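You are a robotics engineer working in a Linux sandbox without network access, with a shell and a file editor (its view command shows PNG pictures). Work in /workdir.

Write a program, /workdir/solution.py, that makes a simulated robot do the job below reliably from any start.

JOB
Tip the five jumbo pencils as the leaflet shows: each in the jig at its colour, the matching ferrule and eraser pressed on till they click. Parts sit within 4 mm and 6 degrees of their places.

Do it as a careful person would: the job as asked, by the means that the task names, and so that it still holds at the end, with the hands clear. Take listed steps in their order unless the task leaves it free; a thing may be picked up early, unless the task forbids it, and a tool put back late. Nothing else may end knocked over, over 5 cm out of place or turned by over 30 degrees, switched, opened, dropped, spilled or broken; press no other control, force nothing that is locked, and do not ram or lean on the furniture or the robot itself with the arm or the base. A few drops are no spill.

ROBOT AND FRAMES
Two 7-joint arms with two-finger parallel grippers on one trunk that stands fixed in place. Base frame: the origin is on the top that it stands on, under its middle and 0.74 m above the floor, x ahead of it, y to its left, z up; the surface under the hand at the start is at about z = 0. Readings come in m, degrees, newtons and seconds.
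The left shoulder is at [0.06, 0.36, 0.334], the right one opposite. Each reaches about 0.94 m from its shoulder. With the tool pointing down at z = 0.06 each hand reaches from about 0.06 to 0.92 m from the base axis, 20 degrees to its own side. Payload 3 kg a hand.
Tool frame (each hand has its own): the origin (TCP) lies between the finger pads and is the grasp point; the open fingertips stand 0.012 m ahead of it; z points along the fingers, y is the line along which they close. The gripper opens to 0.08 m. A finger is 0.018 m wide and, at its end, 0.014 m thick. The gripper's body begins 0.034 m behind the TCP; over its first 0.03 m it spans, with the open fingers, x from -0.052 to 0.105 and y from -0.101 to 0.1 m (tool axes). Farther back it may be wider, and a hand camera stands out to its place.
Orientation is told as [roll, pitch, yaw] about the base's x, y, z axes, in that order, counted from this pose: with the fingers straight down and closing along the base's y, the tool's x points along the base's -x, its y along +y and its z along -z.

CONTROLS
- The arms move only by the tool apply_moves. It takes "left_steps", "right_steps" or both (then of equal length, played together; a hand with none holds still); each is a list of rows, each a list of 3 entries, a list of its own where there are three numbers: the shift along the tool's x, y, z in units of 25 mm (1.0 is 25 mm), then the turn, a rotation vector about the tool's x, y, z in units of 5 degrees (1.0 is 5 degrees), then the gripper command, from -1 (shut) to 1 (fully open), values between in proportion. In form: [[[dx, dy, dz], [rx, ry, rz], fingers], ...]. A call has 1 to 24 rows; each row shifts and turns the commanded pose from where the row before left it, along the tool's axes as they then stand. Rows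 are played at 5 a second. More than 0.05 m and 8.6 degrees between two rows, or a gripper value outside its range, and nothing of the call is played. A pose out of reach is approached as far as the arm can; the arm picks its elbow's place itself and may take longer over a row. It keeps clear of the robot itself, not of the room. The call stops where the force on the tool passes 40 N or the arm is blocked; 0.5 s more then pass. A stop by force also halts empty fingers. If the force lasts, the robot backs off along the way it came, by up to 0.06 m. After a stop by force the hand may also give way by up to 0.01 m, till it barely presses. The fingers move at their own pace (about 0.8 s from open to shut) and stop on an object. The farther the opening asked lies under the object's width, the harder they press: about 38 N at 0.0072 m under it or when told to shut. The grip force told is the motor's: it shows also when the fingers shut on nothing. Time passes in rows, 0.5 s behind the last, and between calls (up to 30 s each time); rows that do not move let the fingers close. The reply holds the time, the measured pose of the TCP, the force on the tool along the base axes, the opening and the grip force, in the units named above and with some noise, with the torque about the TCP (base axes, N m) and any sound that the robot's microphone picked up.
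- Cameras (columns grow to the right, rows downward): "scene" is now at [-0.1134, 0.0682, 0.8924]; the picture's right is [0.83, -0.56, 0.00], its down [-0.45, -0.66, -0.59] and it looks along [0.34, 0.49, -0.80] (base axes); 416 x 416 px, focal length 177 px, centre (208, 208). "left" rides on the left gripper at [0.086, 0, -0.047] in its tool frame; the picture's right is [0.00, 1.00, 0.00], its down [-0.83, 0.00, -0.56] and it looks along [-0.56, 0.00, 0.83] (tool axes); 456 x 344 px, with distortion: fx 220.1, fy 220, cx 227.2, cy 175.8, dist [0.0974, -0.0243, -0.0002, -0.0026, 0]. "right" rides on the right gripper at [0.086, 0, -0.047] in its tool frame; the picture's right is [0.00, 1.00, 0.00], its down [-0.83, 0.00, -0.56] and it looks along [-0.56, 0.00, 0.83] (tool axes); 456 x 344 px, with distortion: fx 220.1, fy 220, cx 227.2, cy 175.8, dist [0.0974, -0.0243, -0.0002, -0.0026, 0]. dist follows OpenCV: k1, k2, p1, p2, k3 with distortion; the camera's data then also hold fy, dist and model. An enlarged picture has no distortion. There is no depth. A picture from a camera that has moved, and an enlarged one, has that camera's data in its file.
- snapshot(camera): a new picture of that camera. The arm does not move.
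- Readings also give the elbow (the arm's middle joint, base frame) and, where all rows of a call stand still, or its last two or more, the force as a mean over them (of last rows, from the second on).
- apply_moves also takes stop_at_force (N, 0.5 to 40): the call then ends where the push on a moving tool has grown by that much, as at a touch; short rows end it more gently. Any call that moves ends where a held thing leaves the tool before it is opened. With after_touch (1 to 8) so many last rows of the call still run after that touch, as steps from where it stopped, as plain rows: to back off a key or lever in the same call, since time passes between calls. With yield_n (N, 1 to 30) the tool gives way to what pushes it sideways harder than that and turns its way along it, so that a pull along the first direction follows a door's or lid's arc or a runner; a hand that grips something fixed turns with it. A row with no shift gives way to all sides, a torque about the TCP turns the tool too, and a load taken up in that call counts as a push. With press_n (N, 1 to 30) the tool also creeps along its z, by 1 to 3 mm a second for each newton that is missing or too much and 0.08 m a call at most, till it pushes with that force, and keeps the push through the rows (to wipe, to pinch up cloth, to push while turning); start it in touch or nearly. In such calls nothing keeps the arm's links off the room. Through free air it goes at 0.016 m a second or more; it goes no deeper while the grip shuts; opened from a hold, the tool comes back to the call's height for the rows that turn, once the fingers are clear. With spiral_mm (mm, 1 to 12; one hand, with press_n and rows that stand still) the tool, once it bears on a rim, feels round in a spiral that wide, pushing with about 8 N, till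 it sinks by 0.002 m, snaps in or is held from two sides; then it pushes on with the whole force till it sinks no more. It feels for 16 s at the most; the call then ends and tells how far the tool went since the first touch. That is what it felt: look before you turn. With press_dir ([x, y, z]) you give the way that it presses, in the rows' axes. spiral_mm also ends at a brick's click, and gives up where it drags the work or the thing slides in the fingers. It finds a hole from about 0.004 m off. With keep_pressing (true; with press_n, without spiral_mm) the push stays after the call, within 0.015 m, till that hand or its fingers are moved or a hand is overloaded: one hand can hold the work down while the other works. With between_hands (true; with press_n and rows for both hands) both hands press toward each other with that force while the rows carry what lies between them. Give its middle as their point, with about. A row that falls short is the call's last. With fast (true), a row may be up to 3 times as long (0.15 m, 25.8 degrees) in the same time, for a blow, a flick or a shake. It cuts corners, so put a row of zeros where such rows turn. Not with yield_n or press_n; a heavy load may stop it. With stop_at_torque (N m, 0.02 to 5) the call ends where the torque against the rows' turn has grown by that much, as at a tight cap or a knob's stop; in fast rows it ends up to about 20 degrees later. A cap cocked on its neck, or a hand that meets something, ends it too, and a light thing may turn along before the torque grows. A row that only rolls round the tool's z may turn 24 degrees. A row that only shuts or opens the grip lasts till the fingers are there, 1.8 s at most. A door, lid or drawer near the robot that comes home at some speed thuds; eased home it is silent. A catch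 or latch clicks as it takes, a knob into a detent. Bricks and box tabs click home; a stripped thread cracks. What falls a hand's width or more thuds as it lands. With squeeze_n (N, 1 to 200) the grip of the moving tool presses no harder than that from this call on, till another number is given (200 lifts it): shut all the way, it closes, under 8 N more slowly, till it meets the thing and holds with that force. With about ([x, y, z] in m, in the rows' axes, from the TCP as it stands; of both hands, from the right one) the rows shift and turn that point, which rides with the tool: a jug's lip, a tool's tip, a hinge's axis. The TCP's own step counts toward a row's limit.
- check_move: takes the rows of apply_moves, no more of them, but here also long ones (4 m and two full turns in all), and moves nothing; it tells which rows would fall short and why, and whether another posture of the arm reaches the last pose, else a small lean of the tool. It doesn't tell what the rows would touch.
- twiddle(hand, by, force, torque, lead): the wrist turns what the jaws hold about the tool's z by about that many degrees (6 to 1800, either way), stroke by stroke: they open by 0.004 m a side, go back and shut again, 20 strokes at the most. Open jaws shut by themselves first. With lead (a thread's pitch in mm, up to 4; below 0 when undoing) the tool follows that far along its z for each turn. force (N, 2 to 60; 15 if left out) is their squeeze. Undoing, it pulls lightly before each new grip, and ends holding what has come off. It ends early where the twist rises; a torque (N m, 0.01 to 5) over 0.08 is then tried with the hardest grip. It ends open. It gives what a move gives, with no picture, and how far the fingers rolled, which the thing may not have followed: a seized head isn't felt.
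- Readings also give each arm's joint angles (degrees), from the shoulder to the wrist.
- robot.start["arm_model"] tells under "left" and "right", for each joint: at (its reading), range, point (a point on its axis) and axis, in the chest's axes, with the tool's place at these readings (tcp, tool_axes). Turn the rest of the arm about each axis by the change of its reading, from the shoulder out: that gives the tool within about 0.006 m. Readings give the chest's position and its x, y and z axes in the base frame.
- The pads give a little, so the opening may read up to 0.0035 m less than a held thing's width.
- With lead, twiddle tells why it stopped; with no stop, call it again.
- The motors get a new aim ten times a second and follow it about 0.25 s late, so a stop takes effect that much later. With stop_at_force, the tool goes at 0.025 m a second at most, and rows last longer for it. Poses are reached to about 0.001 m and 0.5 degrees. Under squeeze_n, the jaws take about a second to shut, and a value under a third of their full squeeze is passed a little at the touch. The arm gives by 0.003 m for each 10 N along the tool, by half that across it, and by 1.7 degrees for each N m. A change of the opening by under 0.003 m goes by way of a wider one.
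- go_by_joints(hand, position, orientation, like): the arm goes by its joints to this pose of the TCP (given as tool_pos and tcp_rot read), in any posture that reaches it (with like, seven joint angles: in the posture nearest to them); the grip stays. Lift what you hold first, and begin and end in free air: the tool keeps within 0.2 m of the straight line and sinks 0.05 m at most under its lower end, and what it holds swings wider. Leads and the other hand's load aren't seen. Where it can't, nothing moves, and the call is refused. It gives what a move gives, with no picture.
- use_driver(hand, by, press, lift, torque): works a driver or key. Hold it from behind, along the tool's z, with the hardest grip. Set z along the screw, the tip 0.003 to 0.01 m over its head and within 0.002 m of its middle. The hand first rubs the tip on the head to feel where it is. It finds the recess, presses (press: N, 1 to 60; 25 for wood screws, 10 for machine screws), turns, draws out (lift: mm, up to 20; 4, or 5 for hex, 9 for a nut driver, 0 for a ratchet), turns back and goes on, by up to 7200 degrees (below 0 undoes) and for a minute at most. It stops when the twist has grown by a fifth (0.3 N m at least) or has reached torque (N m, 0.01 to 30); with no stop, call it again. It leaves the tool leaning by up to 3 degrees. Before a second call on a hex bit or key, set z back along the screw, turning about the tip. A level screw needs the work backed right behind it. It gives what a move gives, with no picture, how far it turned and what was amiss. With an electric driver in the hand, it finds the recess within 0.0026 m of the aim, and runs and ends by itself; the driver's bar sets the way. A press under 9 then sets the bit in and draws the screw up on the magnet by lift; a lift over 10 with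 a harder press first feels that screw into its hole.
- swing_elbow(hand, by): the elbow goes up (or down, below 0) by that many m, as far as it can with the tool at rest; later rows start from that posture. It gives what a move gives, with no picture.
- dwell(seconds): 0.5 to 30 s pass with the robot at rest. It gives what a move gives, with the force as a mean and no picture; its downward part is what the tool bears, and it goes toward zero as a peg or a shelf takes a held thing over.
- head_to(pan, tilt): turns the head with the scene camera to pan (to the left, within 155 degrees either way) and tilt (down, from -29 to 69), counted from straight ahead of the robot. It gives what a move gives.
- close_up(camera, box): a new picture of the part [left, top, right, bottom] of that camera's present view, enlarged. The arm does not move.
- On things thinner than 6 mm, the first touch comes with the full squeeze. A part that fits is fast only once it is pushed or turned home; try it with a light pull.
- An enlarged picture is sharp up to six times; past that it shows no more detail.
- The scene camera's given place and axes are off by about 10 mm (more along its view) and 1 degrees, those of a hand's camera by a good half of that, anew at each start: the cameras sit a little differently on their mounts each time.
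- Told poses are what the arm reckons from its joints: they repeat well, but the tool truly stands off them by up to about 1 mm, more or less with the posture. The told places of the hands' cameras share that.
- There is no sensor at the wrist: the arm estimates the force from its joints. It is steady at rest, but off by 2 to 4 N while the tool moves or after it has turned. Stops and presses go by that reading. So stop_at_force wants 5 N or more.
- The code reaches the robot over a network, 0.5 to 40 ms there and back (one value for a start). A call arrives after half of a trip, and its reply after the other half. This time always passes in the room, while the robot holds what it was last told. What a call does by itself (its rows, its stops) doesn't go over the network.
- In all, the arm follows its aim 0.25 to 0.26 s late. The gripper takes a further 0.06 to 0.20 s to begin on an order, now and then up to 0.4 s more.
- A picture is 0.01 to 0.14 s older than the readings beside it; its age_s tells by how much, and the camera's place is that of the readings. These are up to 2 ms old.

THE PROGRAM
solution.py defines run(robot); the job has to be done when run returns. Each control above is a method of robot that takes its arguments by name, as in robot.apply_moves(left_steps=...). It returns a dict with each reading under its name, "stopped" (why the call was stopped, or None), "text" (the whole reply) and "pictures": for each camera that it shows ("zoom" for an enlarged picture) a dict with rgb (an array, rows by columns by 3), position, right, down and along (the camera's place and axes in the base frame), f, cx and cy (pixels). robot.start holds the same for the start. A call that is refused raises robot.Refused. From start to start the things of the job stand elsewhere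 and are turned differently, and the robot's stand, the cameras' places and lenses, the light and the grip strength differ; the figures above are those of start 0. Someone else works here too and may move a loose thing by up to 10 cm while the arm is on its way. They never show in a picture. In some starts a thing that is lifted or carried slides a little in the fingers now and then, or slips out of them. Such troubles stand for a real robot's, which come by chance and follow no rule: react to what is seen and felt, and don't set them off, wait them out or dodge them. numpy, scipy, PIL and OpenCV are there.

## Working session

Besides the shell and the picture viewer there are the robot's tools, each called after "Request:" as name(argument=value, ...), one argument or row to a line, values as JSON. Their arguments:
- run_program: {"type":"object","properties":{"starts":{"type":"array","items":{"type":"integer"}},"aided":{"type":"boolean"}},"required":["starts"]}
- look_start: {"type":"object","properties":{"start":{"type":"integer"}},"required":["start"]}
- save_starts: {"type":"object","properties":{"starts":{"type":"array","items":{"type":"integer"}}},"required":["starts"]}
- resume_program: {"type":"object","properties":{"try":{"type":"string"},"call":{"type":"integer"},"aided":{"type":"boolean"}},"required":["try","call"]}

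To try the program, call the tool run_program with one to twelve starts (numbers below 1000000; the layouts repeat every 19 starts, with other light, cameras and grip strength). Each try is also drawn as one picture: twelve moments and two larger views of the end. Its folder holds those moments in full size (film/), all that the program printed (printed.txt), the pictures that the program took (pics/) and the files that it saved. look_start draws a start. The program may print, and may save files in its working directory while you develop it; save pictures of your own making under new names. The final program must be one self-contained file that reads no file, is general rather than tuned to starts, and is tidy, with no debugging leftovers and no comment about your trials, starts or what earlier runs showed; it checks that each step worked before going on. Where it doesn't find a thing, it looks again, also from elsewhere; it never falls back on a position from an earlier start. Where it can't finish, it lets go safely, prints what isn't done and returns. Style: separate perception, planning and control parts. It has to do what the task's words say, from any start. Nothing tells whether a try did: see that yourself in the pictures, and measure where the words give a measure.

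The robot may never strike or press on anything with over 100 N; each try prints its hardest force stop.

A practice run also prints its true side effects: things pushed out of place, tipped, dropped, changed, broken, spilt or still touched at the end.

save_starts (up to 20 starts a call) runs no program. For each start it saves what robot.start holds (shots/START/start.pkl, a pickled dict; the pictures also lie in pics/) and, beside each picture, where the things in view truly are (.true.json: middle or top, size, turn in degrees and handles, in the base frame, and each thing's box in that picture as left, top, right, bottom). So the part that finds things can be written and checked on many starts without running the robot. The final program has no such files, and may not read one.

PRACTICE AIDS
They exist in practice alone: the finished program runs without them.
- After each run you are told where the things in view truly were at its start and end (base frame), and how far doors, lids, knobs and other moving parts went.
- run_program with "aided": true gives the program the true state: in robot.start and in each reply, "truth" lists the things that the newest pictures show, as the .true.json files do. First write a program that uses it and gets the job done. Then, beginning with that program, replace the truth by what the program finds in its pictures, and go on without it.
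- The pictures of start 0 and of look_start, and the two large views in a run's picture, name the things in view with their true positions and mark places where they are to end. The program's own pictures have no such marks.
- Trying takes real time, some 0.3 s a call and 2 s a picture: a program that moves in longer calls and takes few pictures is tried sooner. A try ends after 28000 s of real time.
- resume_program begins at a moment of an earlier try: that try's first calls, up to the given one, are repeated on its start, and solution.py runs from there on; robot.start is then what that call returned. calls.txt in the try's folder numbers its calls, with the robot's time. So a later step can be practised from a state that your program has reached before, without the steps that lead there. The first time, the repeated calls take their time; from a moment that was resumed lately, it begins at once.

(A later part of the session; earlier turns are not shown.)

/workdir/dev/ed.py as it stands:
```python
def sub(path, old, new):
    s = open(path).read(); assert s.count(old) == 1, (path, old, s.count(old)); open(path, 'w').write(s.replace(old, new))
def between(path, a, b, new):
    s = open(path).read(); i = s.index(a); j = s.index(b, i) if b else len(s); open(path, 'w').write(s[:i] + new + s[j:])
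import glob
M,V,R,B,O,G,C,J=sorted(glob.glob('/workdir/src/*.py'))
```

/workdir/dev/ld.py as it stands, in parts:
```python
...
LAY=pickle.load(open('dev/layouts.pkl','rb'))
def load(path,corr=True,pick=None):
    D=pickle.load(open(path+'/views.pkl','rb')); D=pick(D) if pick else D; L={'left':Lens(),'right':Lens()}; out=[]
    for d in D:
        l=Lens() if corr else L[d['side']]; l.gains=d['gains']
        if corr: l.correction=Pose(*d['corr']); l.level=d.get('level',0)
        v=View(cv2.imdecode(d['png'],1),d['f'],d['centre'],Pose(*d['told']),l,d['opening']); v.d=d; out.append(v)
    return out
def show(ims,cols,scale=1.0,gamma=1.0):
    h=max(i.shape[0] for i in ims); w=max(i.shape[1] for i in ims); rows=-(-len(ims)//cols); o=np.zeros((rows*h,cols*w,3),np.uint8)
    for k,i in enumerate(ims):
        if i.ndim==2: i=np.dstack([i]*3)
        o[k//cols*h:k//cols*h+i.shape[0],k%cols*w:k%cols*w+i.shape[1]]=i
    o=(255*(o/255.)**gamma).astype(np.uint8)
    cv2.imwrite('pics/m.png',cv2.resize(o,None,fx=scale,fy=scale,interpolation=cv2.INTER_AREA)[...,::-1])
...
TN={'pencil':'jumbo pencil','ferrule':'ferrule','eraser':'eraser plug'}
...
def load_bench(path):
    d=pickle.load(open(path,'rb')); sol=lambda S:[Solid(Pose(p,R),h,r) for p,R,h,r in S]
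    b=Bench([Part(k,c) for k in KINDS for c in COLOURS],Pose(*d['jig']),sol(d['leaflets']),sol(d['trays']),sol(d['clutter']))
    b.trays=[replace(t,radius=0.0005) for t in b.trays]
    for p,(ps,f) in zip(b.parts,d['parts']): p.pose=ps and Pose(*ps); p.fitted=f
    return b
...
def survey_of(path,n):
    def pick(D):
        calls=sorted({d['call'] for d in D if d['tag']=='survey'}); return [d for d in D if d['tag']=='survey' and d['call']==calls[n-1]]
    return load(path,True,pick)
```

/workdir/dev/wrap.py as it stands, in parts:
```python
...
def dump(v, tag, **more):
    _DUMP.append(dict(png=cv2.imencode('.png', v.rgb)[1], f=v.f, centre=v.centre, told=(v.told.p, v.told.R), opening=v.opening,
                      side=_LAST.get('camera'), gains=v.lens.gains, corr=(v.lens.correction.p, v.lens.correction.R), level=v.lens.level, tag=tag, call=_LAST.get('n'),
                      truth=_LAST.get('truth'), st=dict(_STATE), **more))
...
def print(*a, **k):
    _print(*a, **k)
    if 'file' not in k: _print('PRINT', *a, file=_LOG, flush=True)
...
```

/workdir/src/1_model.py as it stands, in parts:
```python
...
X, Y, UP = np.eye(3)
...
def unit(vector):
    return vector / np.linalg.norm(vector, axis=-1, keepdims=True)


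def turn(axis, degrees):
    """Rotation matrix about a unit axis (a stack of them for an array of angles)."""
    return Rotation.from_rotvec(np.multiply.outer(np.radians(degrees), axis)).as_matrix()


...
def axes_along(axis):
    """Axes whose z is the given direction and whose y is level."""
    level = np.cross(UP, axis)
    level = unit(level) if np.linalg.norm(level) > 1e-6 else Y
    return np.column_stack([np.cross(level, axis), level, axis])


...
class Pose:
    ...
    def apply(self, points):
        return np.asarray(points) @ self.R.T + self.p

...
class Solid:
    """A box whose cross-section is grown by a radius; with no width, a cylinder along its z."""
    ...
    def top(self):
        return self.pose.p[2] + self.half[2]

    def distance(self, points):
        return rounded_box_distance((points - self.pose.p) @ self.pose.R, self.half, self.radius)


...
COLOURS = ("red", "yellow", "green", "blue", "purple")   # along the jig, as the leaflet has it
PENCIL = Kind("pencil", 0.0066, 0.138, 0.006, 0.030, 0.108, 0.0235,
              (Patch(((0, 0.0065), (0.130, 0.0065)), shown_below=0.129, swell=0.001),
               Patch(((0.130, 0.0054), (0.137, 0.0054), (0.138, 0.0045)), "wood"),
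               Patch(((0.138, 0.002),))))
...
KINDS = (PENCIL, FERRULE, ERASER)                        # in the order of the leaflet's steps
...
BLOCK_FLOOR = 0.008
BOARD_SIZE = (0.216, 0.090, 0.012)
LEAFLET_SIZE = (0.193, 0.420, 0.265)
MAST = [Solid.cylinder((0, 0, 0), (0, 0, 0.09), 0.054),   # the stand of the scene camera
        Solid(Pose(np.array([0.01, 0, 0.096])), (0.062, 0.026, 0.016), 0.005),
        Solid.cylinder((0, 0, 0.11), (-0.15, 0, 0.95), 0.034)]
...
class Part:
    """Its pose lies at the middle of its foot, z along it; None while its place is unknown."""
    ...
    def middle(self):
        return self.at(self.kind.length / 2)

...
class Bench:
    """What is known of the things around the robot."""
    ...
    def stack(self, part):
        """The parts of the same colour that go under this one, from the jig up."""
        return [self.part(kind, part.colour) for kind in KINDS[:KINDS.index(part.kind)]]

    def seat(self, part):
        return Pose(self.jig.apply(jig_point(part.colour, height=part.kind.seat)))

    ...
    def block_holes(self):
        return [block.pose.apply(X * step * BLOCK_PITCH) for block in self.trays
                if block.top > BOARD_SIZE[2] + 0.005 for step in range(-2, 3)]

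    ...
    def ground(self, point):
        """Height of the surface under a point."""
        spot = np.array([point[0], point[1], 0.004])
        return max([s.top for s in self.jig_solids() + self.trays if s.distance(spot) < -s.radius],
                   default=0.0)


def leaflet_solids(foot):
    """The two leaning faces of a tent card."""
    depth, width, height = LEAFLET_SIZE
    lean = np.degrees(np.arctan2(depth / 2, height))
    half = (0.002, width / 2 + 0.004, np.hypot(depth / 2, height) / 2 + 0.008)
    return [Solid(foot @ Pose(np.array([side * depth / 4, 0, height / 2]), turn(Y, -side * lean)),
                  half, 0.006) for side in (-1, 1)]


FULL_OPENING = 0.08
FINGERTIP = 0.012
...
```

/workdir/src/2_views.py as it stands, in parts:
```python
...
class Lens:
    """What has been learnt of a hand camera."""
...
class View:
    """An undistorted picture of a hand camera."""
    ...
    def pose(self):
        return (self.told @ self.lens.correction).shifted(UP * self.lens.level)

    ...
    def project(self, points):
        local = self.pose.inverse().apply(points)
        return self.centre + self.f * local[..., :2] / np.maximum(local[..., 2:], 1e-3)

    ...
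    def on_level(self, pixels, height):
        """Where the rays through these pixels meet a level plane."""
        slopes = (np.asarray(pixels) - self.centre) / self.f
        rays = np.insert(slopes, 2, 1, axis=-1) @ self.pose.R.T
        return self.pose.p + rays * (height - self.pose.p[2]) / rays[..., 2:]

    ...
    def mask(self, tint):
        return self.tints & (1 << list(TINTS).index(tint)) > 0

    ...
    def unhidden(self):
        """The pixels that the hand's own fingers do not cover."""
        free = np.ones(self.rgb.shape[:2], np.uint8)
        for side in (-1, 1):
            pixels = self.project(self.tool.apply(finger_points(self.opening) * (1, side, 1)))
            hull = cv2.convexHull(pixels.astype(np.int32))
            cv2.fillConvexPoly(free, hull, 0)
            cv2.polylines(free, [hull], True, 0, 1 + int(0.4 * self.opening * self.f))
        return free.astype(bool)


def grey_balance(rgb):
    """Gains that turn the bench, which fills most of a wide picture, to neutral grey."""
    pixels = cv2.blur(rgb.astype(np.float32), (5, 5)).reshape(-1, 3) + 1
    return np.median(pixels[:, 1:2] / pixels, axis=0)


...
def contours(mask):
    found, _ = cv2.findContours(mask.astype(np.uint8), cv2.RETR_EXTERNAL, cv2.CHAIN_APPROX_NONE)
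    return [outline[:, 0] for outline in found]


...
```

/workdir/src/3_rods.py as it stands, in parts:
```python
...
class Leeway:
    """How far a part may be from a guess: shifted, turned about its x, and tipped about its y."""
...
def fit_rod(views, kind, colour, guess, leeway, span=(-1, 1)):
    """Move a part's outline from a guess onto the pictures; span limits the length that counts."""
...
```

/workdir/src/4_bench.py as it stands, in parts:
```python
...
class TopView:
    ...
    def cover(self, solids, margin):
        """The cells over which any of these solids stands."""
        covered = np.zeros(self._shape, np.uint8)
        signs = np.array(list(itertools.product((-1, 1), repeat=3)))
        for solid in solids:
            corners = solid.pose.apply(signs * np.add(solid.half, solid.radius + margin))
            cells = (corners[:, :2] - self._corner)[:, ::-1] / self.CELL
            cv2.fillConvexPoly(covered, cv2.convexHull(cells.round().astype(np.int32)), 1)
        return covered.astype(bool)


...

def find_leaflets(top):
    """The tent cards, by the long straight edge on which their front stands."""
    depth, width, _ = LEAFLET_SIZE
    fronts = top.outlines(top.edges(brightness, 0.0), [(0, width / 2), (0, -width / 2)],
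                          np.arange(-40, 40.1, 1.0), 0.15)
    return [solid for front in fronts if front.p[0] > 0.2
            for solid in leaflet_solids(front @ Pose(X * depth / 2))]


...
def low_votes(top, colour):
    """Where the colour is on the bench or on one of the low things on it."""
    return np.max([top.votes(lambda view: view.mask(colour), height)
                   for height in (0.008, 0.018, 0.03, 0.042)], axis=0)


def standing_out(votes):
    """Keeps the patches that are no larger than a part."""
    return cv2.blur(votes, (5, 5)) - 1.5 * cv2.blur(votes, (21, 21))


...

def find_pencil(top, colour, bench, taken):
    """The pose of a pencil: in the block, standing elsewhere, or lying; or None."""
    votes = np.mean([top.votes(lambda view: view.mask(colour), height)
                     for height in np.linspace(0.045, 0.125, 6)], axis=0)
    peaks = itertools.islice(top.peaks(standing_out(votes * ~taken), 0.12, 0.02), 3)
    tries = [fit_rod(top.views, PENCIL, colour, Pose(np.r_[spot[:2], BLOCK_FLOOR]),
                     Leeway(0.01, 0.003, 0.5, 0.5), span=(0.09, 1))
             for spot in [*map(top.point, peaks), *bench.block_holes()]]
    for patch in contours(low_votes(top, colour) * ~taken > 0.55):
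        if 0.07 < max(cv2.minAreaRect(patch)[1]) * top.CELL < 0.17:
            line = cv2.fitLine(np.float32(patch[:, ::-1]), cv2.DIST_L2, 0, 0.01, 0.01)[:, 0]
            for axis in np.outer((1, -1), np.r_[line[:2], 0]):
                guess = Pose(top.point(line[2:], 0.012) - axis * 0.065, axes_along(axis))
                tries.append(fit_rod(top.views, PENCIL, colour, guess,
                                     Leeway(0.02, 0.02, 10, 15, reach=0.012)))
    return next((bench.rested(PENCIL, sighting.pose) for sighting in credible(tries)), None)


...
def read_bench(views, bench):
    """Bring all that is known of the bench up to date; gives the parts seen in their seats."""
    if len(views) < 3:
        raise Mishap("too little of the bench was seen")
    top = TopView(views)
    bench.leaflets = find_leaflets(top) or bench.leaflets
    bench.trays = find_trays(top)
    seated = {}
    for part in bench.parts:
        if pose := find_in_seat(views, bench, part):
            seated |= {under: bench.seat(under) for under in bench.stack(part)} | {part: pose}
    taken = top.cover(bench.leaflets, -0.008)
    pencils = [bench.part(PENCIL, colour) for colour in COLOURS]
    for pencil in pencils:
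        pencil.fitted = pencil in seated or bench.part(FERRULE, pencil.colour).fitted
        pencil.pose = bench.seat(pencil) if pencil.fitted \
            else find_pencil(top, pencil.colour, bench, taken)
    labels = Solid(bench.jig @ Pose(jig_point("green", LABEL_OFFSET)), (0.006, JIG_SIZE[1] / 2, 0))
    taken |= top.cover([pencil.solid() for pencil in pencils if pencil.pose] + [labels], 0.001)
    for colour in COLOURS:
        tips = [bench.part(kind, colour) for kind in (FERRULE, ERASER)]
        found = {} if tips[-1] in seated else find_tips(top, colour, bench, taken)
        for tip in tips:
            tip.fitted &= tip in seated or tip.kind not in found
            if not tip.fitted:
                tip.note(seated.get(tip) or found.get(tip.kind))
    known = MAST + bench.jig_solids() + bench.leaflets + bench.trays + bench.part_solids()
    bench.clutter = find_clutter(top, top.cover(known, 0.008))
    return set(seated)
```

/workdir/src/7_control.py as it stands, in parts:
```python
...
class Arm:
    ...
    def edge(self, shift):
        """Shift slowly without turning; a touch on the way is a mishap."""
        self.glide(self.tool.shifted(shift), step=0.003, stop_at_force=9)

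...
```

```bash
cd /workdir && cp -r src /tmp/src_030 && cat > /tmp/e.py <<'E'
exec(open('dev/ed.py').read())
sub(M,'''    def distance(self, points):
        return rounded''','''    def corners(self, margin):
        signs = np.array(list(itertools.product((-1, 1), repeat=3)))
        return self.pose.apply(signs * np.add(self.half, self.radius + margin))

    def distance(self, points):
        return rounded''')
sub(B,'''        signs = np.array(list(itertools.product((-1, 1), repeat=3)))
        for solid in solids:
            corners = solid.pose.apply(signs * np.add(solid.half, solid.radius + margin))
            cells = (corners[:, :2] - self._corner)[:, ::-1] / self.CELL
''','''        for solid in solids:
            cells = (solid.corners(margin)[:, :2] - self._corner)[:, ::-1] / self.CELL
''')
sub(V,'''        return free.astype(bool)

''','''        return free.astype(bool)

    def blank(self, corners):
        """From now on, count what lies within the outline of these corners as hidden."""
        hull = cv2.convexHull(self.project(corners).astype(np.int32))
        self.unhidden = cv2.fillConvexPoly(np.uint8(self.unhidden), hull, 0).astype(bool)

''')
sub(B,'''def find_leaflets(top):
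    """The tent cards, by the long straight edge on which their front stands."""''','''def find_leaflets(top, jig):
    """The tent cards beyond the jig, by the long straight edge on which their front stands."""''')
sub(B,'if front.p[0] > 0.2\n','if front.p[0] > jig.p[0]\n')
sub(B,'find_leaflets(top) or','find_leaflets(top, bench.jig) or')
sub(B,'''    taken = top.cover(bench.leaflets, -0.008)
''','''    for view, face in itertools.product(views, bench.leaflets):   # they show pictures of parts
        view.blank(face.corners(-0.008))
''')
sub(B,'''        pencil.pose = bench.seat(pencil) if pencil.fitted \\
            else find_pencil(top, pencil.colour, bench, taken)''','''        pencil.pose = bench.seat(pencil) if pencil.fitted \\
            else find_pencil(top, pencil.colour, bench)''')
sub(B,'    taken |= top.cover([pencil','    taken = top.cover([pencil')
between(B,'def find_pencil(','    for patch in contours(low_votes','''def find_pencil(top, colour, bench):
    """The pose of a pencil: in the block, standing elsewhere, or lying; or None."""
    votes = np.mean([top.votes(lambda view: view.mask(colour), height)
                     for height in np.linspace(0.045, 0.125, 6)], axis=0)
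    peaks = itertools.islice(top.peaks(standing_out(votes), 0.12, 0.02), 3)
    tries = [fit_rod(top.views, PENCIL, colour, Pose(np.r_[spot[:2], height]),
                     Leeway(0.01, 0.003, 0.5, 0.5), span=(0.09, 1))
             for spot in [*map(top.point, peaks), *bench.block_holes()]
             for height in {BLOCK_FLOOR, bench.ground(spot)}]
''')
sub(B,'low_votes(top, colour) * ~taken > 0.55','low_votes(top, colour) > 0.55')
E
python /tmp/e.py
cat > dev/t31.py <<'E'
# re-read all surveys of runs; compare with truth: t31.py RUN...
exec(open('dev/ld.py').read())
import os
for r in sys.argv[1:]:
    D=pickle.load(open('runs/'+r+'/views.pkl','rb')); D=[d for d in D if d['tag']=='survey']; calls=sorted({d['call'] for d in D})
    for n,c in enumerate(calls,1):
        if not os.path.exists('runs/%s/bench%d.pkl'%(r,n)) or n>7: continue
        V=[]
        for d in D:
            if d['call']==c:
                l=Lens(d['gains'],Pose(*d['corr']),d.get('level',0)); v=View(cv2.imdecode(d['png'],1),d['f'],d['centre'],Pose(*d['told']),l,d['opening']); v.d=d; V.append(v)
        old=load_bench('runs/%s/bench%d.pkl'%(r,n)); b=Bench([Part(k,c) for k in KINDS for c in COLOURS],old.jig)
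        t=time.time(); seated=read_bench(V,b); T=[t for v in V for t in v.d['truth'] or []]; out=[]
        for p,o in zip(b.parts,old.parts):
            def e(p):
                if p.pose is None: return 'MISSING'
                TT=[t for t in T if t['name']==TN[p.kind.name]]
                if not TT: return '?'
                t=min(TT,key=lambda t:np.linalg.norm(t['centre']-p.middle)); d=np.linalg.norm(t['centre']-p.middle)*1000
                return ('%.0f'%d+'!'*bool(p.upright==(45<t['tilt']<135))+str(p.middle.round(2)) if d>4 or p.upright==(45<t['tilt']<135) else '')
            if e(p) or e(o): out.append('%s%s %s (was %s)'%(p.colour[0],p.kind.name[0],e(p) or 'ok',e(o) or 'ok'))
        print(r,n,'seated',len(seated),'L%d T%d C%d/%d'%(len(b.leaflets)//2,len(b.trays),len(b.clutter),len(old.clutter)),'%ds'%(time.time()-t) if 0 else '','; '.join(out),flush=True)
        sol=lambda S:[(s.pose.p,s.pose.R,s.half,s.radius) for s in S]; pr=lambda p:p and (p.p,p.R)
        pickle.dump(dict(jig=pr(b.jig),parts=[(pr(p.pose),o.fitted) for p,o in zip(b.parts,old.parts)],leaflets=sol(b.leaflets),trays=sol(b.trays),clutter=sol(b.clutter)),open('/tmp/%s_%d.pkl'%(r,n),'wb'))
E
(OMP_NUM_THREADS=1 timeout 570 python dev/t31.py 030_start34 030_start75 030_start58 > /tmp/a.txt 2>&1 &  OMP_NUM_THREADS=1 timeout 570 python dev/t31.py 030_start68 030_start57 030_start70 > /tmp/b.txt 2>&1; wait); cat /tmp/a.txt /tmp/b.txt
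```

```text
030_start34 1 seated 0 L3 T2 C7/9  rp 43[0.25 0.23 0.08] (was 43[0.25 0.23 0.08]); gp 85[0.28 0.25 0.08] (was 85[0.28 0.25 0.08]); rf 48[ 0.1  -0.09  0.01] (was 48[ 0.1  -0.09  0.01]); yf 254[ 0.27 -0.31  0.01] (was 523![0.68 0.32 0.01]); gf 102![ 0.25 -0.14  0.01] (was 102![ 0.25 -0.14  0.01]); be 39[ 0.38 -0.09  0.01] (was 39[ 0.38 -0.09  0.01]); pe 314[ 0.19 -0.32  0.01] (was 314[ 0.19 -0.32  0.01])
030_start34 2 seated 3 L3 T2 C7/9  rp 49[0.26 0.12 0.07] (was 49[0.26 0.12 0.07]); gp 47[0.26 0.02 0.07] (was 47[0.26 0.02 0.07]); bp 6[0.16 0.18 0.08] (was 6[0.16 0.18 0.08]); rf ? (was ?); yf ? (was ?); gf ? (was ?); bf ? (was ?); pf ? (was ?); re 51[ 0.32 -0.03  0.01] (was 51[ 0.32 -0.03  0.01]); ge 239[0.13 0.   0.01] (was 239[0.13 0.   0.01])
030_start34 3 seated 6 L3 T2 C7/9  rp 49[0.26 0.12 0.07] (was 49[0.26 0.12 0.07]); gp 47[0.26 0.02 0.07] (was 47[0.26 0.02 0.07]); rf ? (was ?); yf ? (was ?); gf ? (was ?); bf ? (was ?); pf ? (was ?); re 51[ 0.32 -0.03  0.01] (was 51[ 0.32 -0.03  0.01]); ge 239[0.13 0.   0.01] (was 239[0.13 0.   0.01])
030_start34 4 seated 9 L3 T2 C7/9  rp 49[0.26 0.12 0.07] (was 49[0.26 0.12 0.07]); gp 47[0.26 0.02 0.07] (was 47[0.26 0.02 0.07]); rf ? (was ?); yf ? (was ?); gf ? (was ?); bf ? (was ?); pf ? (was ?); re 51[ 0.32 -0.03  0.01] (was 51[ 0.32 -0.03  0.01]); ge 239[0.13 0.   0.01] (was 239[0.13 0.   0.01])
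030_start75 1 seated 0 L2 T2 C7/7  gf 146[ 0.41 -0.28  0.02] (was 415![0.73 0.16 0.01]); bf 139[ 0.23 -0.3   0.01] (was 139[ 0.23 -0.3   0.01]); ye 302[ 0.26 -0.3   0.01] (was 302[ 0.26 -0.3   0.01]); be 399[ 0.42 -0.46  0.01] (was 399[ 0.42 -0.46  0.01])
030_start75 2 seated 0 L2 T2 C6/6  rf 221[ 0.22 -0.09  0.01] (was 221[ 0.22 -0.09  0.01]); gf ok (was 417![0.73 0.16 0.01]); bf 286[ 0.18 -0.02  0.01] (was 286[ 0.18 -0.02  0.01]); pf 194[ 0.24 -0.17  0.01] (was 194[ 0.24 -0.17  0.01]); re ? (was ?); ye ? (was ?); ge ? (was ?); be ? (was ?); pe ? (was ?)
030_start75 3 seated 4 L2 T2 C7/7  rf 221[ 0.22 -0.09  0.01] (was 221[ 0.22 -0.09  0.01]); gf ok (was 417![0.73 0.16 0.01]); bf 285[ 0.18 -0.02  0.01] (was 285[ 0.18 -0.02  0.01]); pf 194[ 0.24 -0.17  0.01] (was 194[ 0.24 -0.17  0.01]); re ? (was ?); ye ? (was ?); ge ? (was ?); be ? (was ?); pe ? (was ?)
030_start75 4 seated 7 L2 T2 C6/7  pp 11[ 0.34 -0.24  0.02] (was 49[ 0.31 -0.18  0.07]); rf 46[0.31 0.01 0.14] (was 46[0.31 0.01 0.14]); gf ok (was 490![0.73 0.16 0.01]); bf 97[ 0.3  -0.13  0.14] (was 98[ 0.31 -0.13  0.14]); pf MISSING (was 91![ 0.32 -0.29  0.02]); re ? (was ?); ye ? (was ?); ge ? (was ?); be ? (was ?); pe ? (was ?)
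030_start75 5 seated 7 L2 T2 C7/7  pp 12[0.31 0.11 0.01] (was 12[0.31 0.11 0.01]); rf 46[0.31 0.01 0.14] (was 46[0.31 0.01 0.14]); gf 294[ 0.41 -0.28  0.02] (was 294[ 0.41 -0.28  0.02]); bf 97[ 0.31 -0.13  0.14] (was 98[ 0.31 -0.13  0.14]); pf MISSING (was MISSING); re ? (was ?); ye ? (was ?); ge ? (was ?); be ? (was ?); pe ? (was ?)
030_start75 6 seated 10 L2 T2 C8/7  pp 10[ 0.31 -0.18  0.07] (was 10[ 0.31 -0.18  0.07]); rf 46[0.31 0.01 0.15] (was 46[0.31 0.01 0.14]); gf 49[ 0.31 -0.08  0.14] (was 49[ 0.31 -0.08  0.14]); bf 97[ 0.31 -0.13  0.14] (was 98[ 0.31 -0.13  0.14]); pf 145[ 0.3  -0.18  0.14] (was 145[ 0.3  -0.18  0.14]); re ? (was ?); ye ? (was ?); ge ? (was ?); be ? (was ?); pe ? (was ?)
030_start58 1 seated 0 L2 T2 C7/7  rf 132[ 0.26 -0.18  0.02] (was 132[ 0.26 -0.18  0.02]); gf 174[ 0.42 -0.29  0.01] (was 174[ 0.42 -0.29  0.01]); bf 143[ 0.24 -0.12  0.01] (was 143[ 0.24 -0.12  0.01]); pf 68[ 0.35 -0.18  0.02] (was 68[ 0.35 -0.18  0.02]); ye 168![ 0.31 -0.14  0.01] (was 168![ 0.31 -0.14  0.01]); ge 328[ 0.12 -0.18  0.01] (was 328[ 0.12 -0.18  0.01]); pe 138[ 0.33 -0.32  0.01] (was 138[ 0.33 -0.32  0.01])
030_start58 2 seated 4 L2 T2 C7/7  rf ? (was ?); yf ? (was ?); gf ? (was ?); bf ? (was ?); pf ? (was ?); re 312[0.41 0.07 0.01] (was 312[0.41 0.07 0.01]); ye 702![0.46 0.46 0.01] (was 702![0.46 0.46 0.01]); ge 328[ 0.12 -0.18  0.01] (was 328[ 0.12 -0.18  0.01]); pe 138[ 0.33 -0.32  0.01] (was 138[ 0.33 -0.32  0.01])
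030_start58 3 seated 4 L3 T2 C6/6  rf ? (was ?); yf ? (was ?); gf ? (was ?); bf ? (was ?); pf ? (was ?); re 313[0.41 0.07 0.01] (was 313[0.41 0.07 0.01]); ye 702![0.46 0.46 0.01] (was 702![0.46 0.46 0.01]); ge 328[ 0.12 -0.18  0.01] (was 328[ 0.12 -0.18  0.01]); pe 138[ 0.33 -0.32  0.01] (was 138[ 0.33 -0.32  0.01])
030_start58 4 seated 6 L2 T2 C7/7  rf 327[0.3  0.11 0.14] (was 327[0.3  0.11 0.14]); yf 380![0.5  0.16 0.01] (was 380![0.5  0.16 0.01]); bf 126[ 0.24 -0.12  0.01] (was 126[ 0.24 -0.12  0.01]); re 313[0.41 0.07 0.01] (was 313[0.41 0.07 0.01]); ye 701![0.46 0.46 0.01] (was 701![0.46 0.46 0.01]); ge 328[ 0.12 -0.18  0.01] (was 328[ 0.12 -0.18  0.01]); pe 138[ 0.33 -0.32  0.01] (was 138[ 0.33 -0.32  0.01])
030_start58 5 seated 15 L2 T2 C7/7  rf ? (was ?); yf ? (was ?); gf ? (was ?); bf ? (was ?); pf ? (was ?); re 143[0.3  0.11 0.16] (was 144[0.31 0.12 0.16]); ye 94[0.31 0.07 0.16] (was 94[0.31 0.07 0.16]); ge 47[0.31 0.02 0.16] (was 46[0.31 0.02 0.16]); pe 49[ 0.3  -0.08  0.16] (was 50[ 0.31 -0.08  0.16])
030_start68 1 seated 0 L2 T2 C7/8  rf 209[ 0.28 -0.29  0.01] (was 209[ 0.28 -0.29  0.01]); gf 151[ 0.31 -0.15  0.01] (was 151[ 0.31 -0.15  0.01]); bf 396[ 0.07 -0.23  0.01] (was 396[ 0.07 -0.23  0.01]); re 278[ 0.16 -0.22  0.01] (was 278[ 0.16 -0.22  0.01]); be 178[ 0.33 -0.28  0.01] (was 178[ 0.33 -0.28  0.01])
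030_start68 2 seated 0 L2 T2 C7/7  rf 209[ 0.28 -0.29  0.01] (was 209[ 0.28 -0.29  0.01]); gf 151[ 0.31 -0.15  0.01] (was 151[ 0.31 -0.15  0.01]); bf 658[0.38 0.48 0.01] (was 658[0.38 0.48 0.01]); re 278[ 0.16 -0.22  0.01] (was 278[ 0.16 -0.22  0.01]); be 178[ 0.33 -0.28  0.01] (was 178[ 0.33 -0.28  0.01]); pe 64[0.37 0.09 0.01] (was 64[0.37 0.09 0.01])
030_start68 3 seated 5 L2 T2 C7/8  gf 151[ 0.31 -0.15  0.01] (was 151[ 0.31 -0.15  0.01]); bf 658[0.38 0.48 0.01] (was 658[0.38 0.48 0.01]); pf ok (was 375![0.73 0.09 0.01]); re 278[ 0.16 -0.22  0.01] (was 278[ 0.16 -0.22  0.01]); be 178[ 0.33 -0.28  0.01] (was 178[ 0.33 -0.28  0.01]); pe 64[0.37 0.09 0.01] (was 64[0.37 0.09 0.01])
030_start68 4 seated 9 L2 T2 C7/7  rf 46[0.3  0.12 0.14] (was 46[0.3  0.12 0.14]); gf 50[0.3  0.02 0.14] (was 50[0.3  0.02 0.14]); bf 98[ 0.3  -0.03  0.14] (was 99[ 0.31 -0.03  0.14]); re 278[ 0.16 -0.22  0.01] (was 278[ 0.16 -0.22  0.01]); be 179[ 0.33 -0.28  0.01] (was 179[ 0.33 -0.28  0.01]); pe 64[0.37 0.09 0.01] (was 64[0.37 0.09 0.01])
030_start68 5 seated 15 L2 T2 C7/8  rf 46[0.3  0.12 0.14] (was 46[0.3  0.12 0.14]); gf 50[0.3  0.02 0.14] (was 49[0.3  0.02 0.14]); bf 47[ 0.3  -0.03  0.14] (was 47[ 0.3  -0.03  0.14]); re 47[0.3  0.12 0.16] (was 47[0.3  0.12 0.16]); be 49[ 0.3  -0.03  0.16] (was 48[ 0.3  -0.03  0.16]); pe 95[ 0.3  -0.08  0.16] (was 95[ 0.3  -0.08  0.16])
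030_start57 1 seated 0 L2 T2 C8/7  rf 294[0.24 0.17 0.01] (was 294[0.24 0.17 0.01]); gf 175[0.3  0.27 0.01] (was 175[0.3  0.27 0.01]); bf 310[0.13 0.24 0.01] (was 310[0.13 0.24 0.01]); pf 255![0.33 0.18 0.01] (was 255![0.33 0.18 0.01]); re 571![ 0.7  -0.06  0.01] (was ok); be 216[0.18 0.13 0.01] (was 216[0.18 0.13 0.01]); pe 177[0.32 0.15 0.01] (was 177[0.32 0.15 0.01])
030_start57 2 seated 2 L2 T2 C8/7  gp ok (was MISSING); rf 453[0.3  0.87 0.01] (was 453[0.3  0.87 0.01]); gf 390[0.42 0.82 0.01] (was 390[0.42 0.82 0.01]); bf 210![0.13 0.24 0.01] (was 210![0.13 0.24 0.01]); re 594![ 0.7  -0.06  0.01] (was 114[0.4  0.69 0.01]); be 420[0.18 0.13 0.01] (was 420[0.18 0.13 0.01]); pe 332[0.32 0.15 0.01] (was 332[0.32 0.15 0.01])
030_start57 3 seated 4 L2 T2 C8/7  gp ok (was MISSING); rf 592![ 0.69 -0.07  0.01] (was 453[0.3  0.87 0.01]); gf 390[0.42 0.82 0.01] (was 390[0.42 0.82 0.01]); bf 310[0.13 0.24 0.01] (was 310[0.13 0.24 0.01]); pf 256![0.33 0.18 0.01] (was 256![0.33 0.18 0.01]); re 114[0.4  0.69 0.01] (was 114[0.4  0.69 0.01]); be 420[0.18 0.13 0.01] (was 420[0.18 0.13 0.01]); pe 332[0.32 0.15 0.01] (was 332[0.32 0.15 0.01])
030_start70 1 seated 0 L3 T2 C8/8  pp 420[0.63 0.04 0.08] (was ok); rf 228[ 0.19 -0.27  0.01] (was 228[ 0.19 -0.27  0.01]); yf 43[ 0.41 -0.13  0.01] (was 43[ 0.41 -0.13  0.01]); gf 48![ 0.32 -0.14  0.01] (was 48![ 0.32 -0.14  0.01]); bf 181[ 0.19 -0.13  0.01] (was 181[ 0.19 -0.13  0.01]); ye 168[ 0.04 -0.2   0.01] (was 168[ 0.04 -0.2   0.01]); ge 118[ 0.22 -0.15  0.01] (was 118[ 0.22 -0.15  0.01])
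030_start70 2 seated 1 L3 T2 C9/8  rf 228[ 0.19 -0.27  0.01] (was 228[ 0.19 -0.27  0.01]); gf 619![0.38 0.5  0.01] (was 619![0.38 0.5  0.01]); bf 181[ 0.19 -0.13  0.01] (was 181[ 0.19 -0.13  0.01]); re 456![ 0.7  -0.52  0.01] (was ok); ye 425[ 0.04 -0.2   0.01] (was 425[ 0.04 -0.2   0.01]); ge 240[ 0.22 -0.15  0.01] (was 240[ 0.22 -0.15  0.01]); be 327[ 0.14 -0.06  0.01] (was 327[ 0.14 -0.06  0.01]); pe 292[ 0.19 -0.01  0.01] (was 292[ 0.19 -0.01  0.01])
030_start70 3 seated 6 L3 T2 C8/8  rf 244[0.31 0.12 0.14] (was 245[0.31 0.12 0.14]); gf 570![0.38 0.5  0.01] (was 570![0.38 0.5  0.01]); bf 181[ 0.19 -0.13  0.01] (was 181[ 0.19 -0.13  0.01]); ye 425[ 0.04 -0.2   0.01] (was 425[ 0.04 -0.2   0.01]); ge 240[ 0.22 -0.15  0.01] (was 240[ 0.22 -0.15  0.01]); be 327[ 0.14 -0.06  0.01] (was 327[ 0.14 -0.06  0.01]); pe 292[ 0.19 -0.01  0.01] (was 292[ 0.19 -0.01  0.01])
030_start70 4 seated 11 L3 T2 C7/7  rf ? (was ?); yf ? (was ?); gf ? (was ?); bf ? (was ?); pf ? (was ?); ye 324![ 0.25 -0.17  0.02] (was 324![ 0.25 -0.17  0.02]); ge 314[ 0.22 -0.15  0.01] (was 314[ 0.22 -0.15  0.01]); be 284[ 0.14 -0.06  0.01] (was 284[ 0.14 -0.06  0.01]); pe 223[ 0.19 -0.01  0.01] (was 223[ 0.19 -0.01  0.01])
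030_start70 5 seated 15 L3 T2 C8/8  rf ? (was ?); yf ? (was ?); gf ? (was ?); bf ? (was ?); pf ? (was ?); ye 49[0.31 0.07 0.16] (was 49[0.31 0.07 0.16]); ge 96[0.3  0.02 0.16] (was 96[0.31 0.02 0.16]); be 144[ 0.31 -0.03  0.16] (was 145[ 0.31 -0.03  0.16]); pe 192[ 0.3  -0.08  0.16] (was 193[ 0.31 -0.08  0.16])
```

```bash
cd /workdir && cat > /tmp/t.py <<'E'
exec(open('dev/ld.py').read())
V=survey_of('runs/030_start70',2); b=load_bench('runs/030_start70/bench2.pkl')
ims=[]
for v in V:
    for f in b.leaflets: v.blank(f.corners(-0.008))
    im=v.rgb.copy(); im[~v.unhidden]=im[~v.unhidden]//2+np.uint8([0,40,0]); 
    for p in ([0.7,-0.52,0.01],): cv2.circle(im,tuple(v.project(np.array(p)).astype(int).tolist()),15,(255,255,0),3)
    ims.append(im)
show(ims,3,0.33,0.7)
E
rm -f pics/m.png; python /tmp/t.py
```

```text
(no output)
```

View /workdir/pics/m.png

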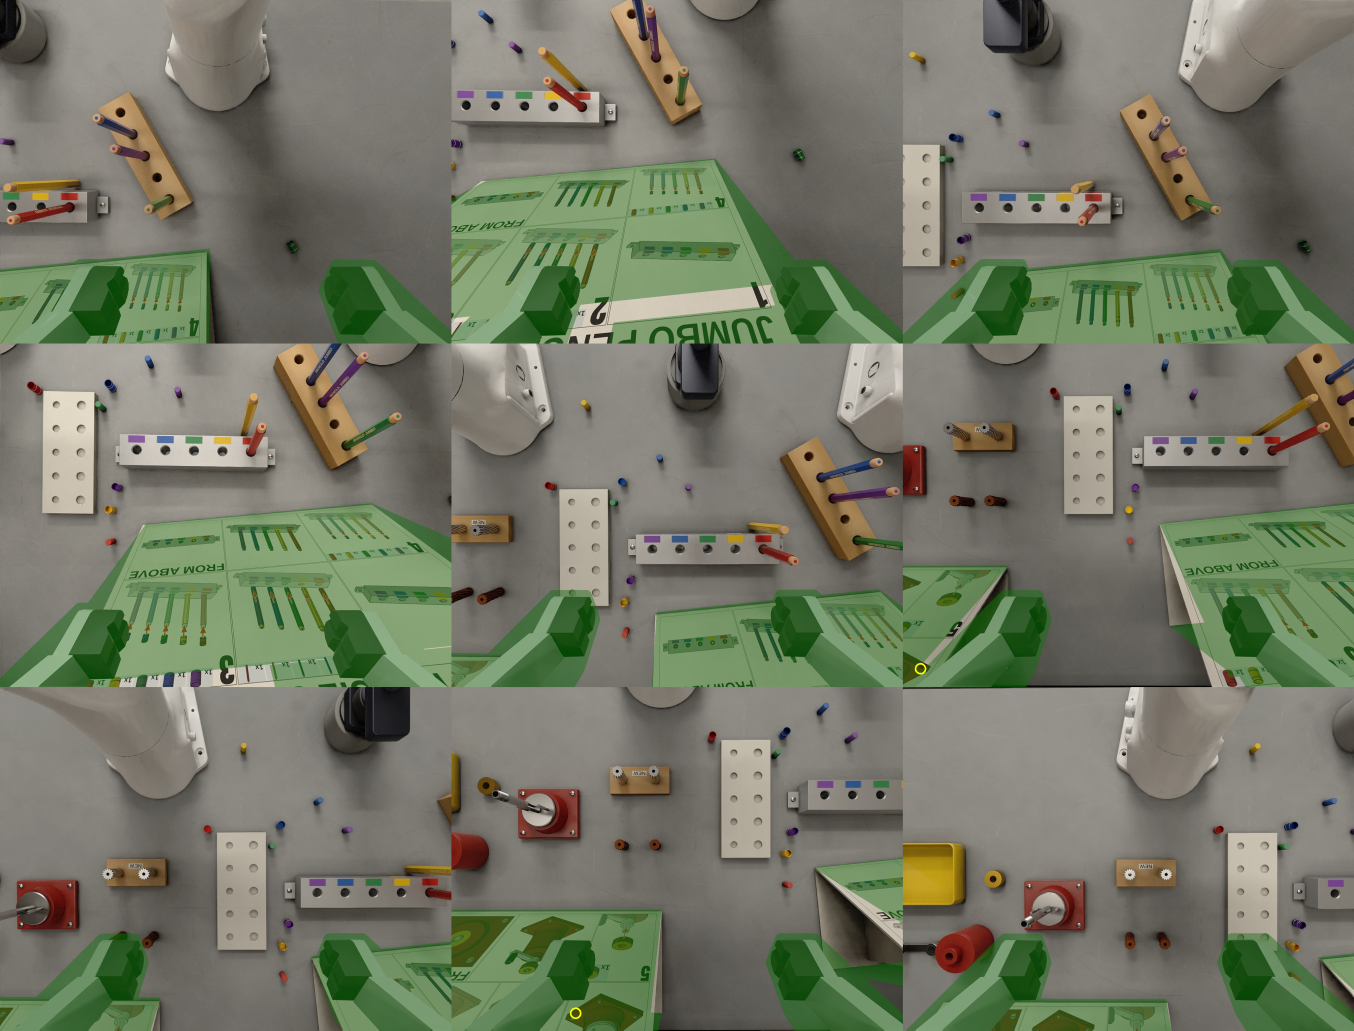

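```bash
cd /workdir && cat > /tmp/t.py <<'E'
exec(open('dev/ld.py').read())
for k in (0,4,13): 
    for t in LAY[k]:
        if t['name']=='leaflet': print(k,{a:b for a,b in t.items() if a not in('box',)})
V=survey_of('runs/030_start70',2); b=load_bench('runs/030_start70/bench2.pkl')
f=b.leaflets[0]; print(f.pose.p,f.half,f.corners(-0.008).round(3))
v=V[1]; print(v.pose.p)
n=f.pose.R[:,0]
for px in ([690,1030],[690,900]):
    g=v.on_level(np.array(px),0.0); d=g-v.pose.p; print((v.pose.p+d*((f.pose.p-v.pose.p)@n)/(d@n)).round(3))
E
python /tmp/t.py
```

```text
0 {'name': 'leaflet', 'centre': [0.595, 0.469, 0.133], 'size': [0.42, 0.193, 0.265], 'yaw': -98.0, 'tilt': 0, 'foot_top_z': [0.0, 0.265]}
0 {'name': 'leaflet', 'centre': [0.609, -0.12, 0.133], 'size': [0.42, 0.193, 0.265], 'yaw': -90.0, 'tilt': 0, 'foot_top_z': [0.0, 0.265]}
4 {'name': 'leaflet', 'centre': [0.526, -0.023, 0.133], 'size': [0.42, 0.193, 0.265], 'yaw': -89.0, 'tilt': 0, 'foot_top_z': [0.0, 0.265]}
4 {'name': 'leaflet', 'centre': [0.609, -0.67, 0.133], 'size': [0.42, 0.193, 0.265], 'yaw': -90.0, 'tilt': 0, 'foot_top_z': [0.0, 0.265]}
13 {'name': 'leaflet', 'centre': [0.506, 0.145, 0.133], 'size': [0.42, 0.193, 0.265], 'yaw': -84.0, 'tilt': 0, 'foot_top_z': [0.0, 0.265]}
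13 {'name': 'leaflet', 'centre': [0.609, -0.57, 0.133], 'size': [0.42, 0.193, 0.265], 'yaw': -90.0, 'tilt': 0, 'foot_top_z': [0.0, 0.265]}
[0.45998568 0.14365262 0.1325    ] (0.002, 0.214, np.float64(0.1490117459646536)) [[ 0.432 -0.072 -0.006]
 [ 0.532 -0.062  0.271]
 [ 0.388  0.349 -0.006]
 [ 0.488  0.36   0.271]
 [ 0.432 -0.072 -0.006]
 [ 0.532 -0.062  0.271]
 [ 0.388  0.349 -0.006]
 [ 0.488  0.36   0.271]]
[0.41779145 0.26528443 0.4232629 ]
[0.507 0.271 0.299]
[0.498 0.272 0.273]
```

```bash
cd /workdir && cat > /tmp/t.py <<'E'
exec(open('dev/ld.py').read())
V=survey_of('runs/030_start70',2)
front=Pose(np.array([0.506,0.145,0]),turn(UP,6))@Pose(-X*0.0965)
s,y=np.meshgrid(np.arange(0,0.36,0.001),np.arange(-0.25,0.25,0.001),indexing='ij')
def warp(v,lean):
    P=front.apply(np.stack([s*np.sin(np.radians(lean)),y,s*np.cos(np.radians(lean))],-1)); px=np.float32(v.project(P))
    return cv2.remap(v.rgb,px,None,1),cv2.remap(np.uint8(v.unhidden),px,None,0)>0
best=[]
for lean in range(15,50):
    (a,m),(b,n)=warp(V[1],lean),warp(V[3],lean); k=m&n&(abs(y)<0.2); best.append((np.corrcoef(a[k].ravel(),b[k].ravel())[0,1],lean))
print(sorted(best)[-3:])
show([warp(V[i],max(best)[1])[0][::-1,::-1] for i in(1,3,5)],3,1,0.7)
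E
rm -f pics/m.png; python /tmp/t.py; python - <<'E'
import cv2,glob
a=cv2.imread('/workdir/pics/m.png'); f=sorted(glob.glob('/workdir/runs/030_start70/film/*'))
print(f[-3:]); b=cv2.imread(f[0]); b=cv2.resize(b,(900,int(b.shape[0]*900/b.shape[1])))
import numpy as np
o=np.zeros((a.shape[0]+b.shape[0],a.shape[1],3),np.uint8); o[:a.shape[0]]=a; o[a.shape[0]:,:900]=b; cv2.imwrite('/workdir/pics/m.png',o)
E
```

```text
[(np.float64(0.6984468348595848), 31), (np.float64(0.8531820157162094), 29), (np.float64(0.8830283848925188), 30)]
['/workdir/runs/030_start70/film/09_1215s.png', '/workdir/runs/030_start70/film/10_1508s.png', '/workdir/runs/030_start70/film/11_1801s.png']
```

View /workdir/pics/m.png

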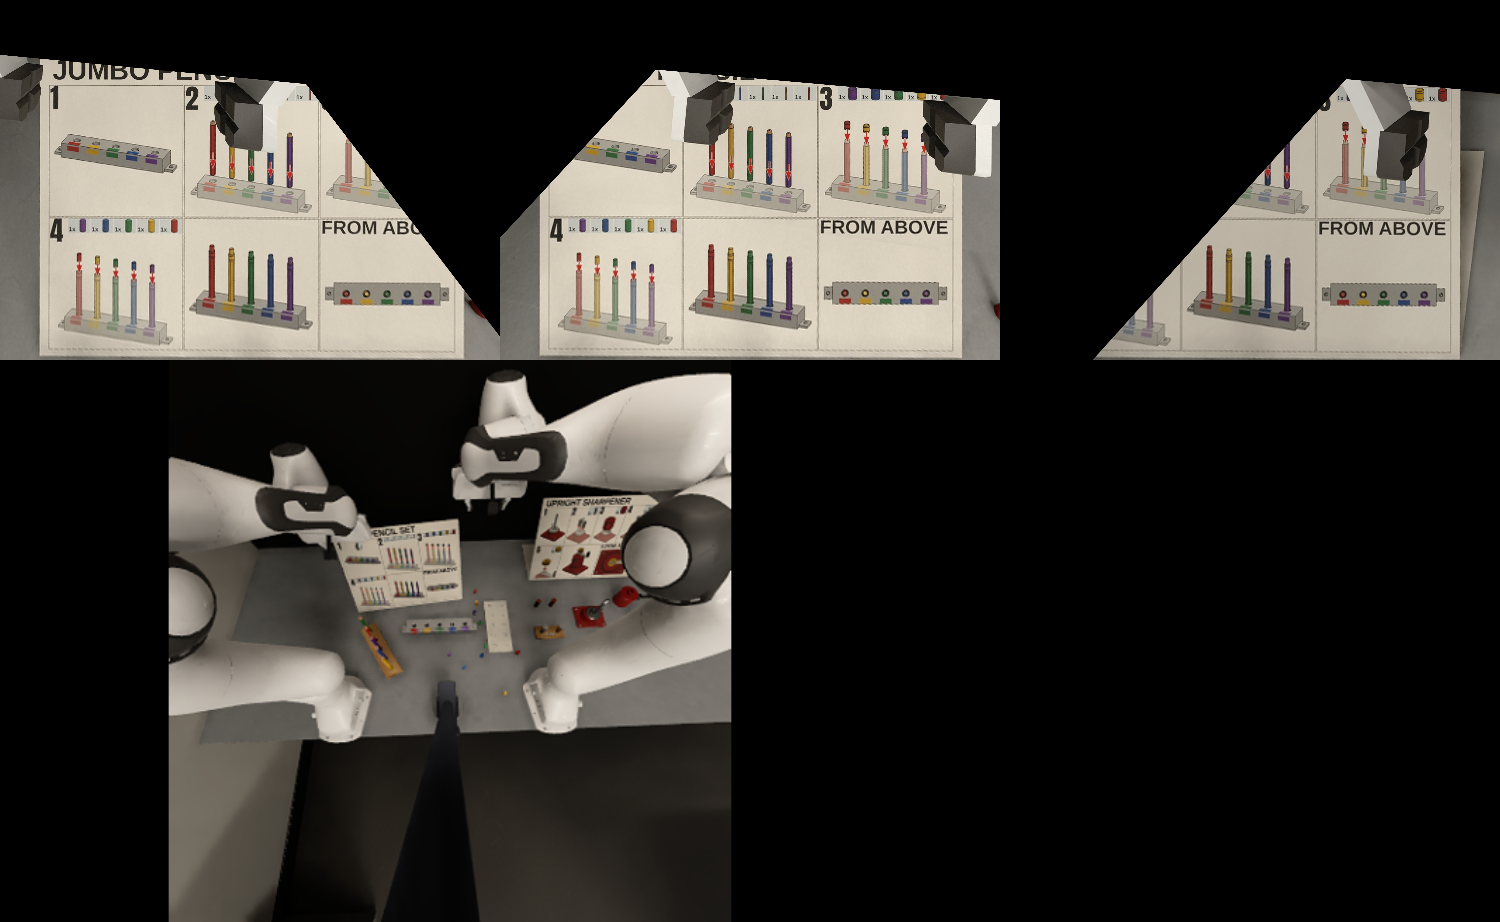

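```bash
cd /workdir && cat > /tmp/e.py <<'E'
exec(open('dev/ed.py').read())
sub(M,'LEAFLET_SIZE = (0.193, 0.420, 0.265)\n','LEAFLET_SIZE = (0.193, 0.420, 0.265)\nLEAFLET_RIDGE = 0.152   # how far its top lies behind its front edge\n')
between(M,'def leaflet_solids','FULL_OPENING =','''def leaflet_solids(front):
    """The two leaning faces of a tent card, from the pose of its front edge."""
    depth, width, height = LEAFLET_SIZE
    ridge = np.array([LEAFLET_RIDGE, 0, height])
    return [Solid(front @ Pose((foot + ridge) / 2, axes_along(unit(ridge - foot))),
                  (0.002, width / 2 + 0.004, np.linalg.norm(ridge - foot) / 2 + 0.008), 0.006)
            for foot in (X * 0, X * depth)]


''')
sub(B,'''    depth, width, _ = LEAFLET_SIZE
''','''    width = LEAFLET_SIZE[1]
''')
sub(B,'''    return [solid for front in fronts if front.p[0] > jig.p[0]
            for solid in leaflet_solids(front @ Pose(X * depth / 2))]''','''    return [solid for front in fronts if front.p[0] > jig.p[0] for solid in leaflet_solids(front)]''')
s=open('dev/t31.py').read()
i=s.index('            def e(p):'); j=s.index('        print(r,n,')
s=s[:i]+'''            e=lambda p:'MISSING' if p.pose is None else str(p.middle.round(2))+'L'*(not p.upright)
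            if p.pose is None or o.pose is None or np.linalg.norm(p.middle-o.middle)>0.005 or p.upright!=o.upright: out.append('%s%s %s (was %s)'%(p.colour[0],p.kind.name[0],e(p),e(o)))
'''+s[j:]
open('dev/t31.py','w').write(s)
E
python /tmp/e.py
(OMP_NUM_THREADS=1 timeout 570 python dev/t31.py 030_start34 030_start75 030_start58 030_start62 > /tmp/a.txt 2>&1 &  OMP_NUM_THREADS=1 timeout 570 python dev/t31.py 030_start68 030_start57 030_start70 030_start74 > /tmp/b.txt 2>&1; wait); cat /tmp/a.txt /tmp/b.txt | sed 's/030_start//'
```

```text
34 1 seated 0 L3 T2 C7/9  yf [ 0.27 -0.31  0.01] (was [0.68 0.32 0.01]L)
34 2 seated 3 L3 T2 C7/9  yf [ 0.27 -0.31  0.01] (was [0.68 0.32 0.01]L)
34 3 seated 6 L3 T2 C7/9  yf [ 0.27 -0.31  0.01] (was [0.68 0.32 0.01]L)
34 4 seated 9 L3 T2 C7/9  yf [ 0.27 -0.31  0.01] (was [0.68 0.32 0.01]L)
75 1 seated 0 L2 T2 C7/7  gf [ 0.41 -0.28  0.02] (was [0.73 0.16 0.01]L)
75 2 seated 0 L2 T2 C6/6  gf [ 0.41 -0.28  0.02] (was [0.73 0.16 0.01]L)
75 3 seated 4 L2 T2 C7/7  gf [ 0.41 -0.28  0.02] (was [0.73 0.16 0.01]L)
75 4 seated 7 L2 T2 C6/7  pp [ 0.34 -0.24  0.02]L (was [ 0.31 -0.18  0.07]); gf [ 0.41 -0.28  0.02] (was [0.73 0.16 0.01]L); pf MISSING (was [ 0.32 -0.29  0.02]L)
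75 5 seated 7 L2 T2 C7/7  pf MISSING (was MISSING)
75 6 seated 10 L2 T2 C7/7  
58 1 seated 0 L2 T2 C7/7  
58 2 seated 4 L2 T2 C7/7  
58 3 seated 4 L3 T2 C6/6  
58 4 seated 6 L2 T2 C7/7  
58 5 seated 15 L2 T2 C7/7  
62 1 seated 0 L2 T2 C7/8  
62 2 seated 2 L2 T2 C7/8  
62 3 seated 2 L2 T2 C7/8  
62 4 seated 2 L2 T2 C7/8  
68 1 seated 0 L2 T2 C7/8  
68 2 seated 0 L2 T2 C7/7  
68 3 seated 5 L2 T2 C7/8  pf [ 0.46 -0.17  0.01] (was [0.73 0.09 0.01]L)
68 4 seated 9 L2 T2 C7/7  
68 5 seated 15 L2 T2 C7/8  
57 1 seated 0 L2 T2 C7/7  
57 2 seated 2 L2 T2 C7/7  gp [0.27 0.68 0.1 ] (was MISSING)
57 3 seated 4 L2 T2 C7/7  gp [0.27 0.68 0.1 ] (was MISSING)
70 1 seated 0 L3 T2 C7/8  
70 2 seated 1 L3 T2 C7/8  
70 3 seated 6 L3 T2 C7/8  
70 4 seated 11 L3 T2 C7/7  
70 5 seated 15 L3 T2 C7/8  
74 1 seated 0 L2 T2 C7/8  
74 2 seated 2 L2 T2 C7/8  
74 3 seated 7 L2 T2 C7/8  
74 4 seated 14 L2 T2 C7/8  
```

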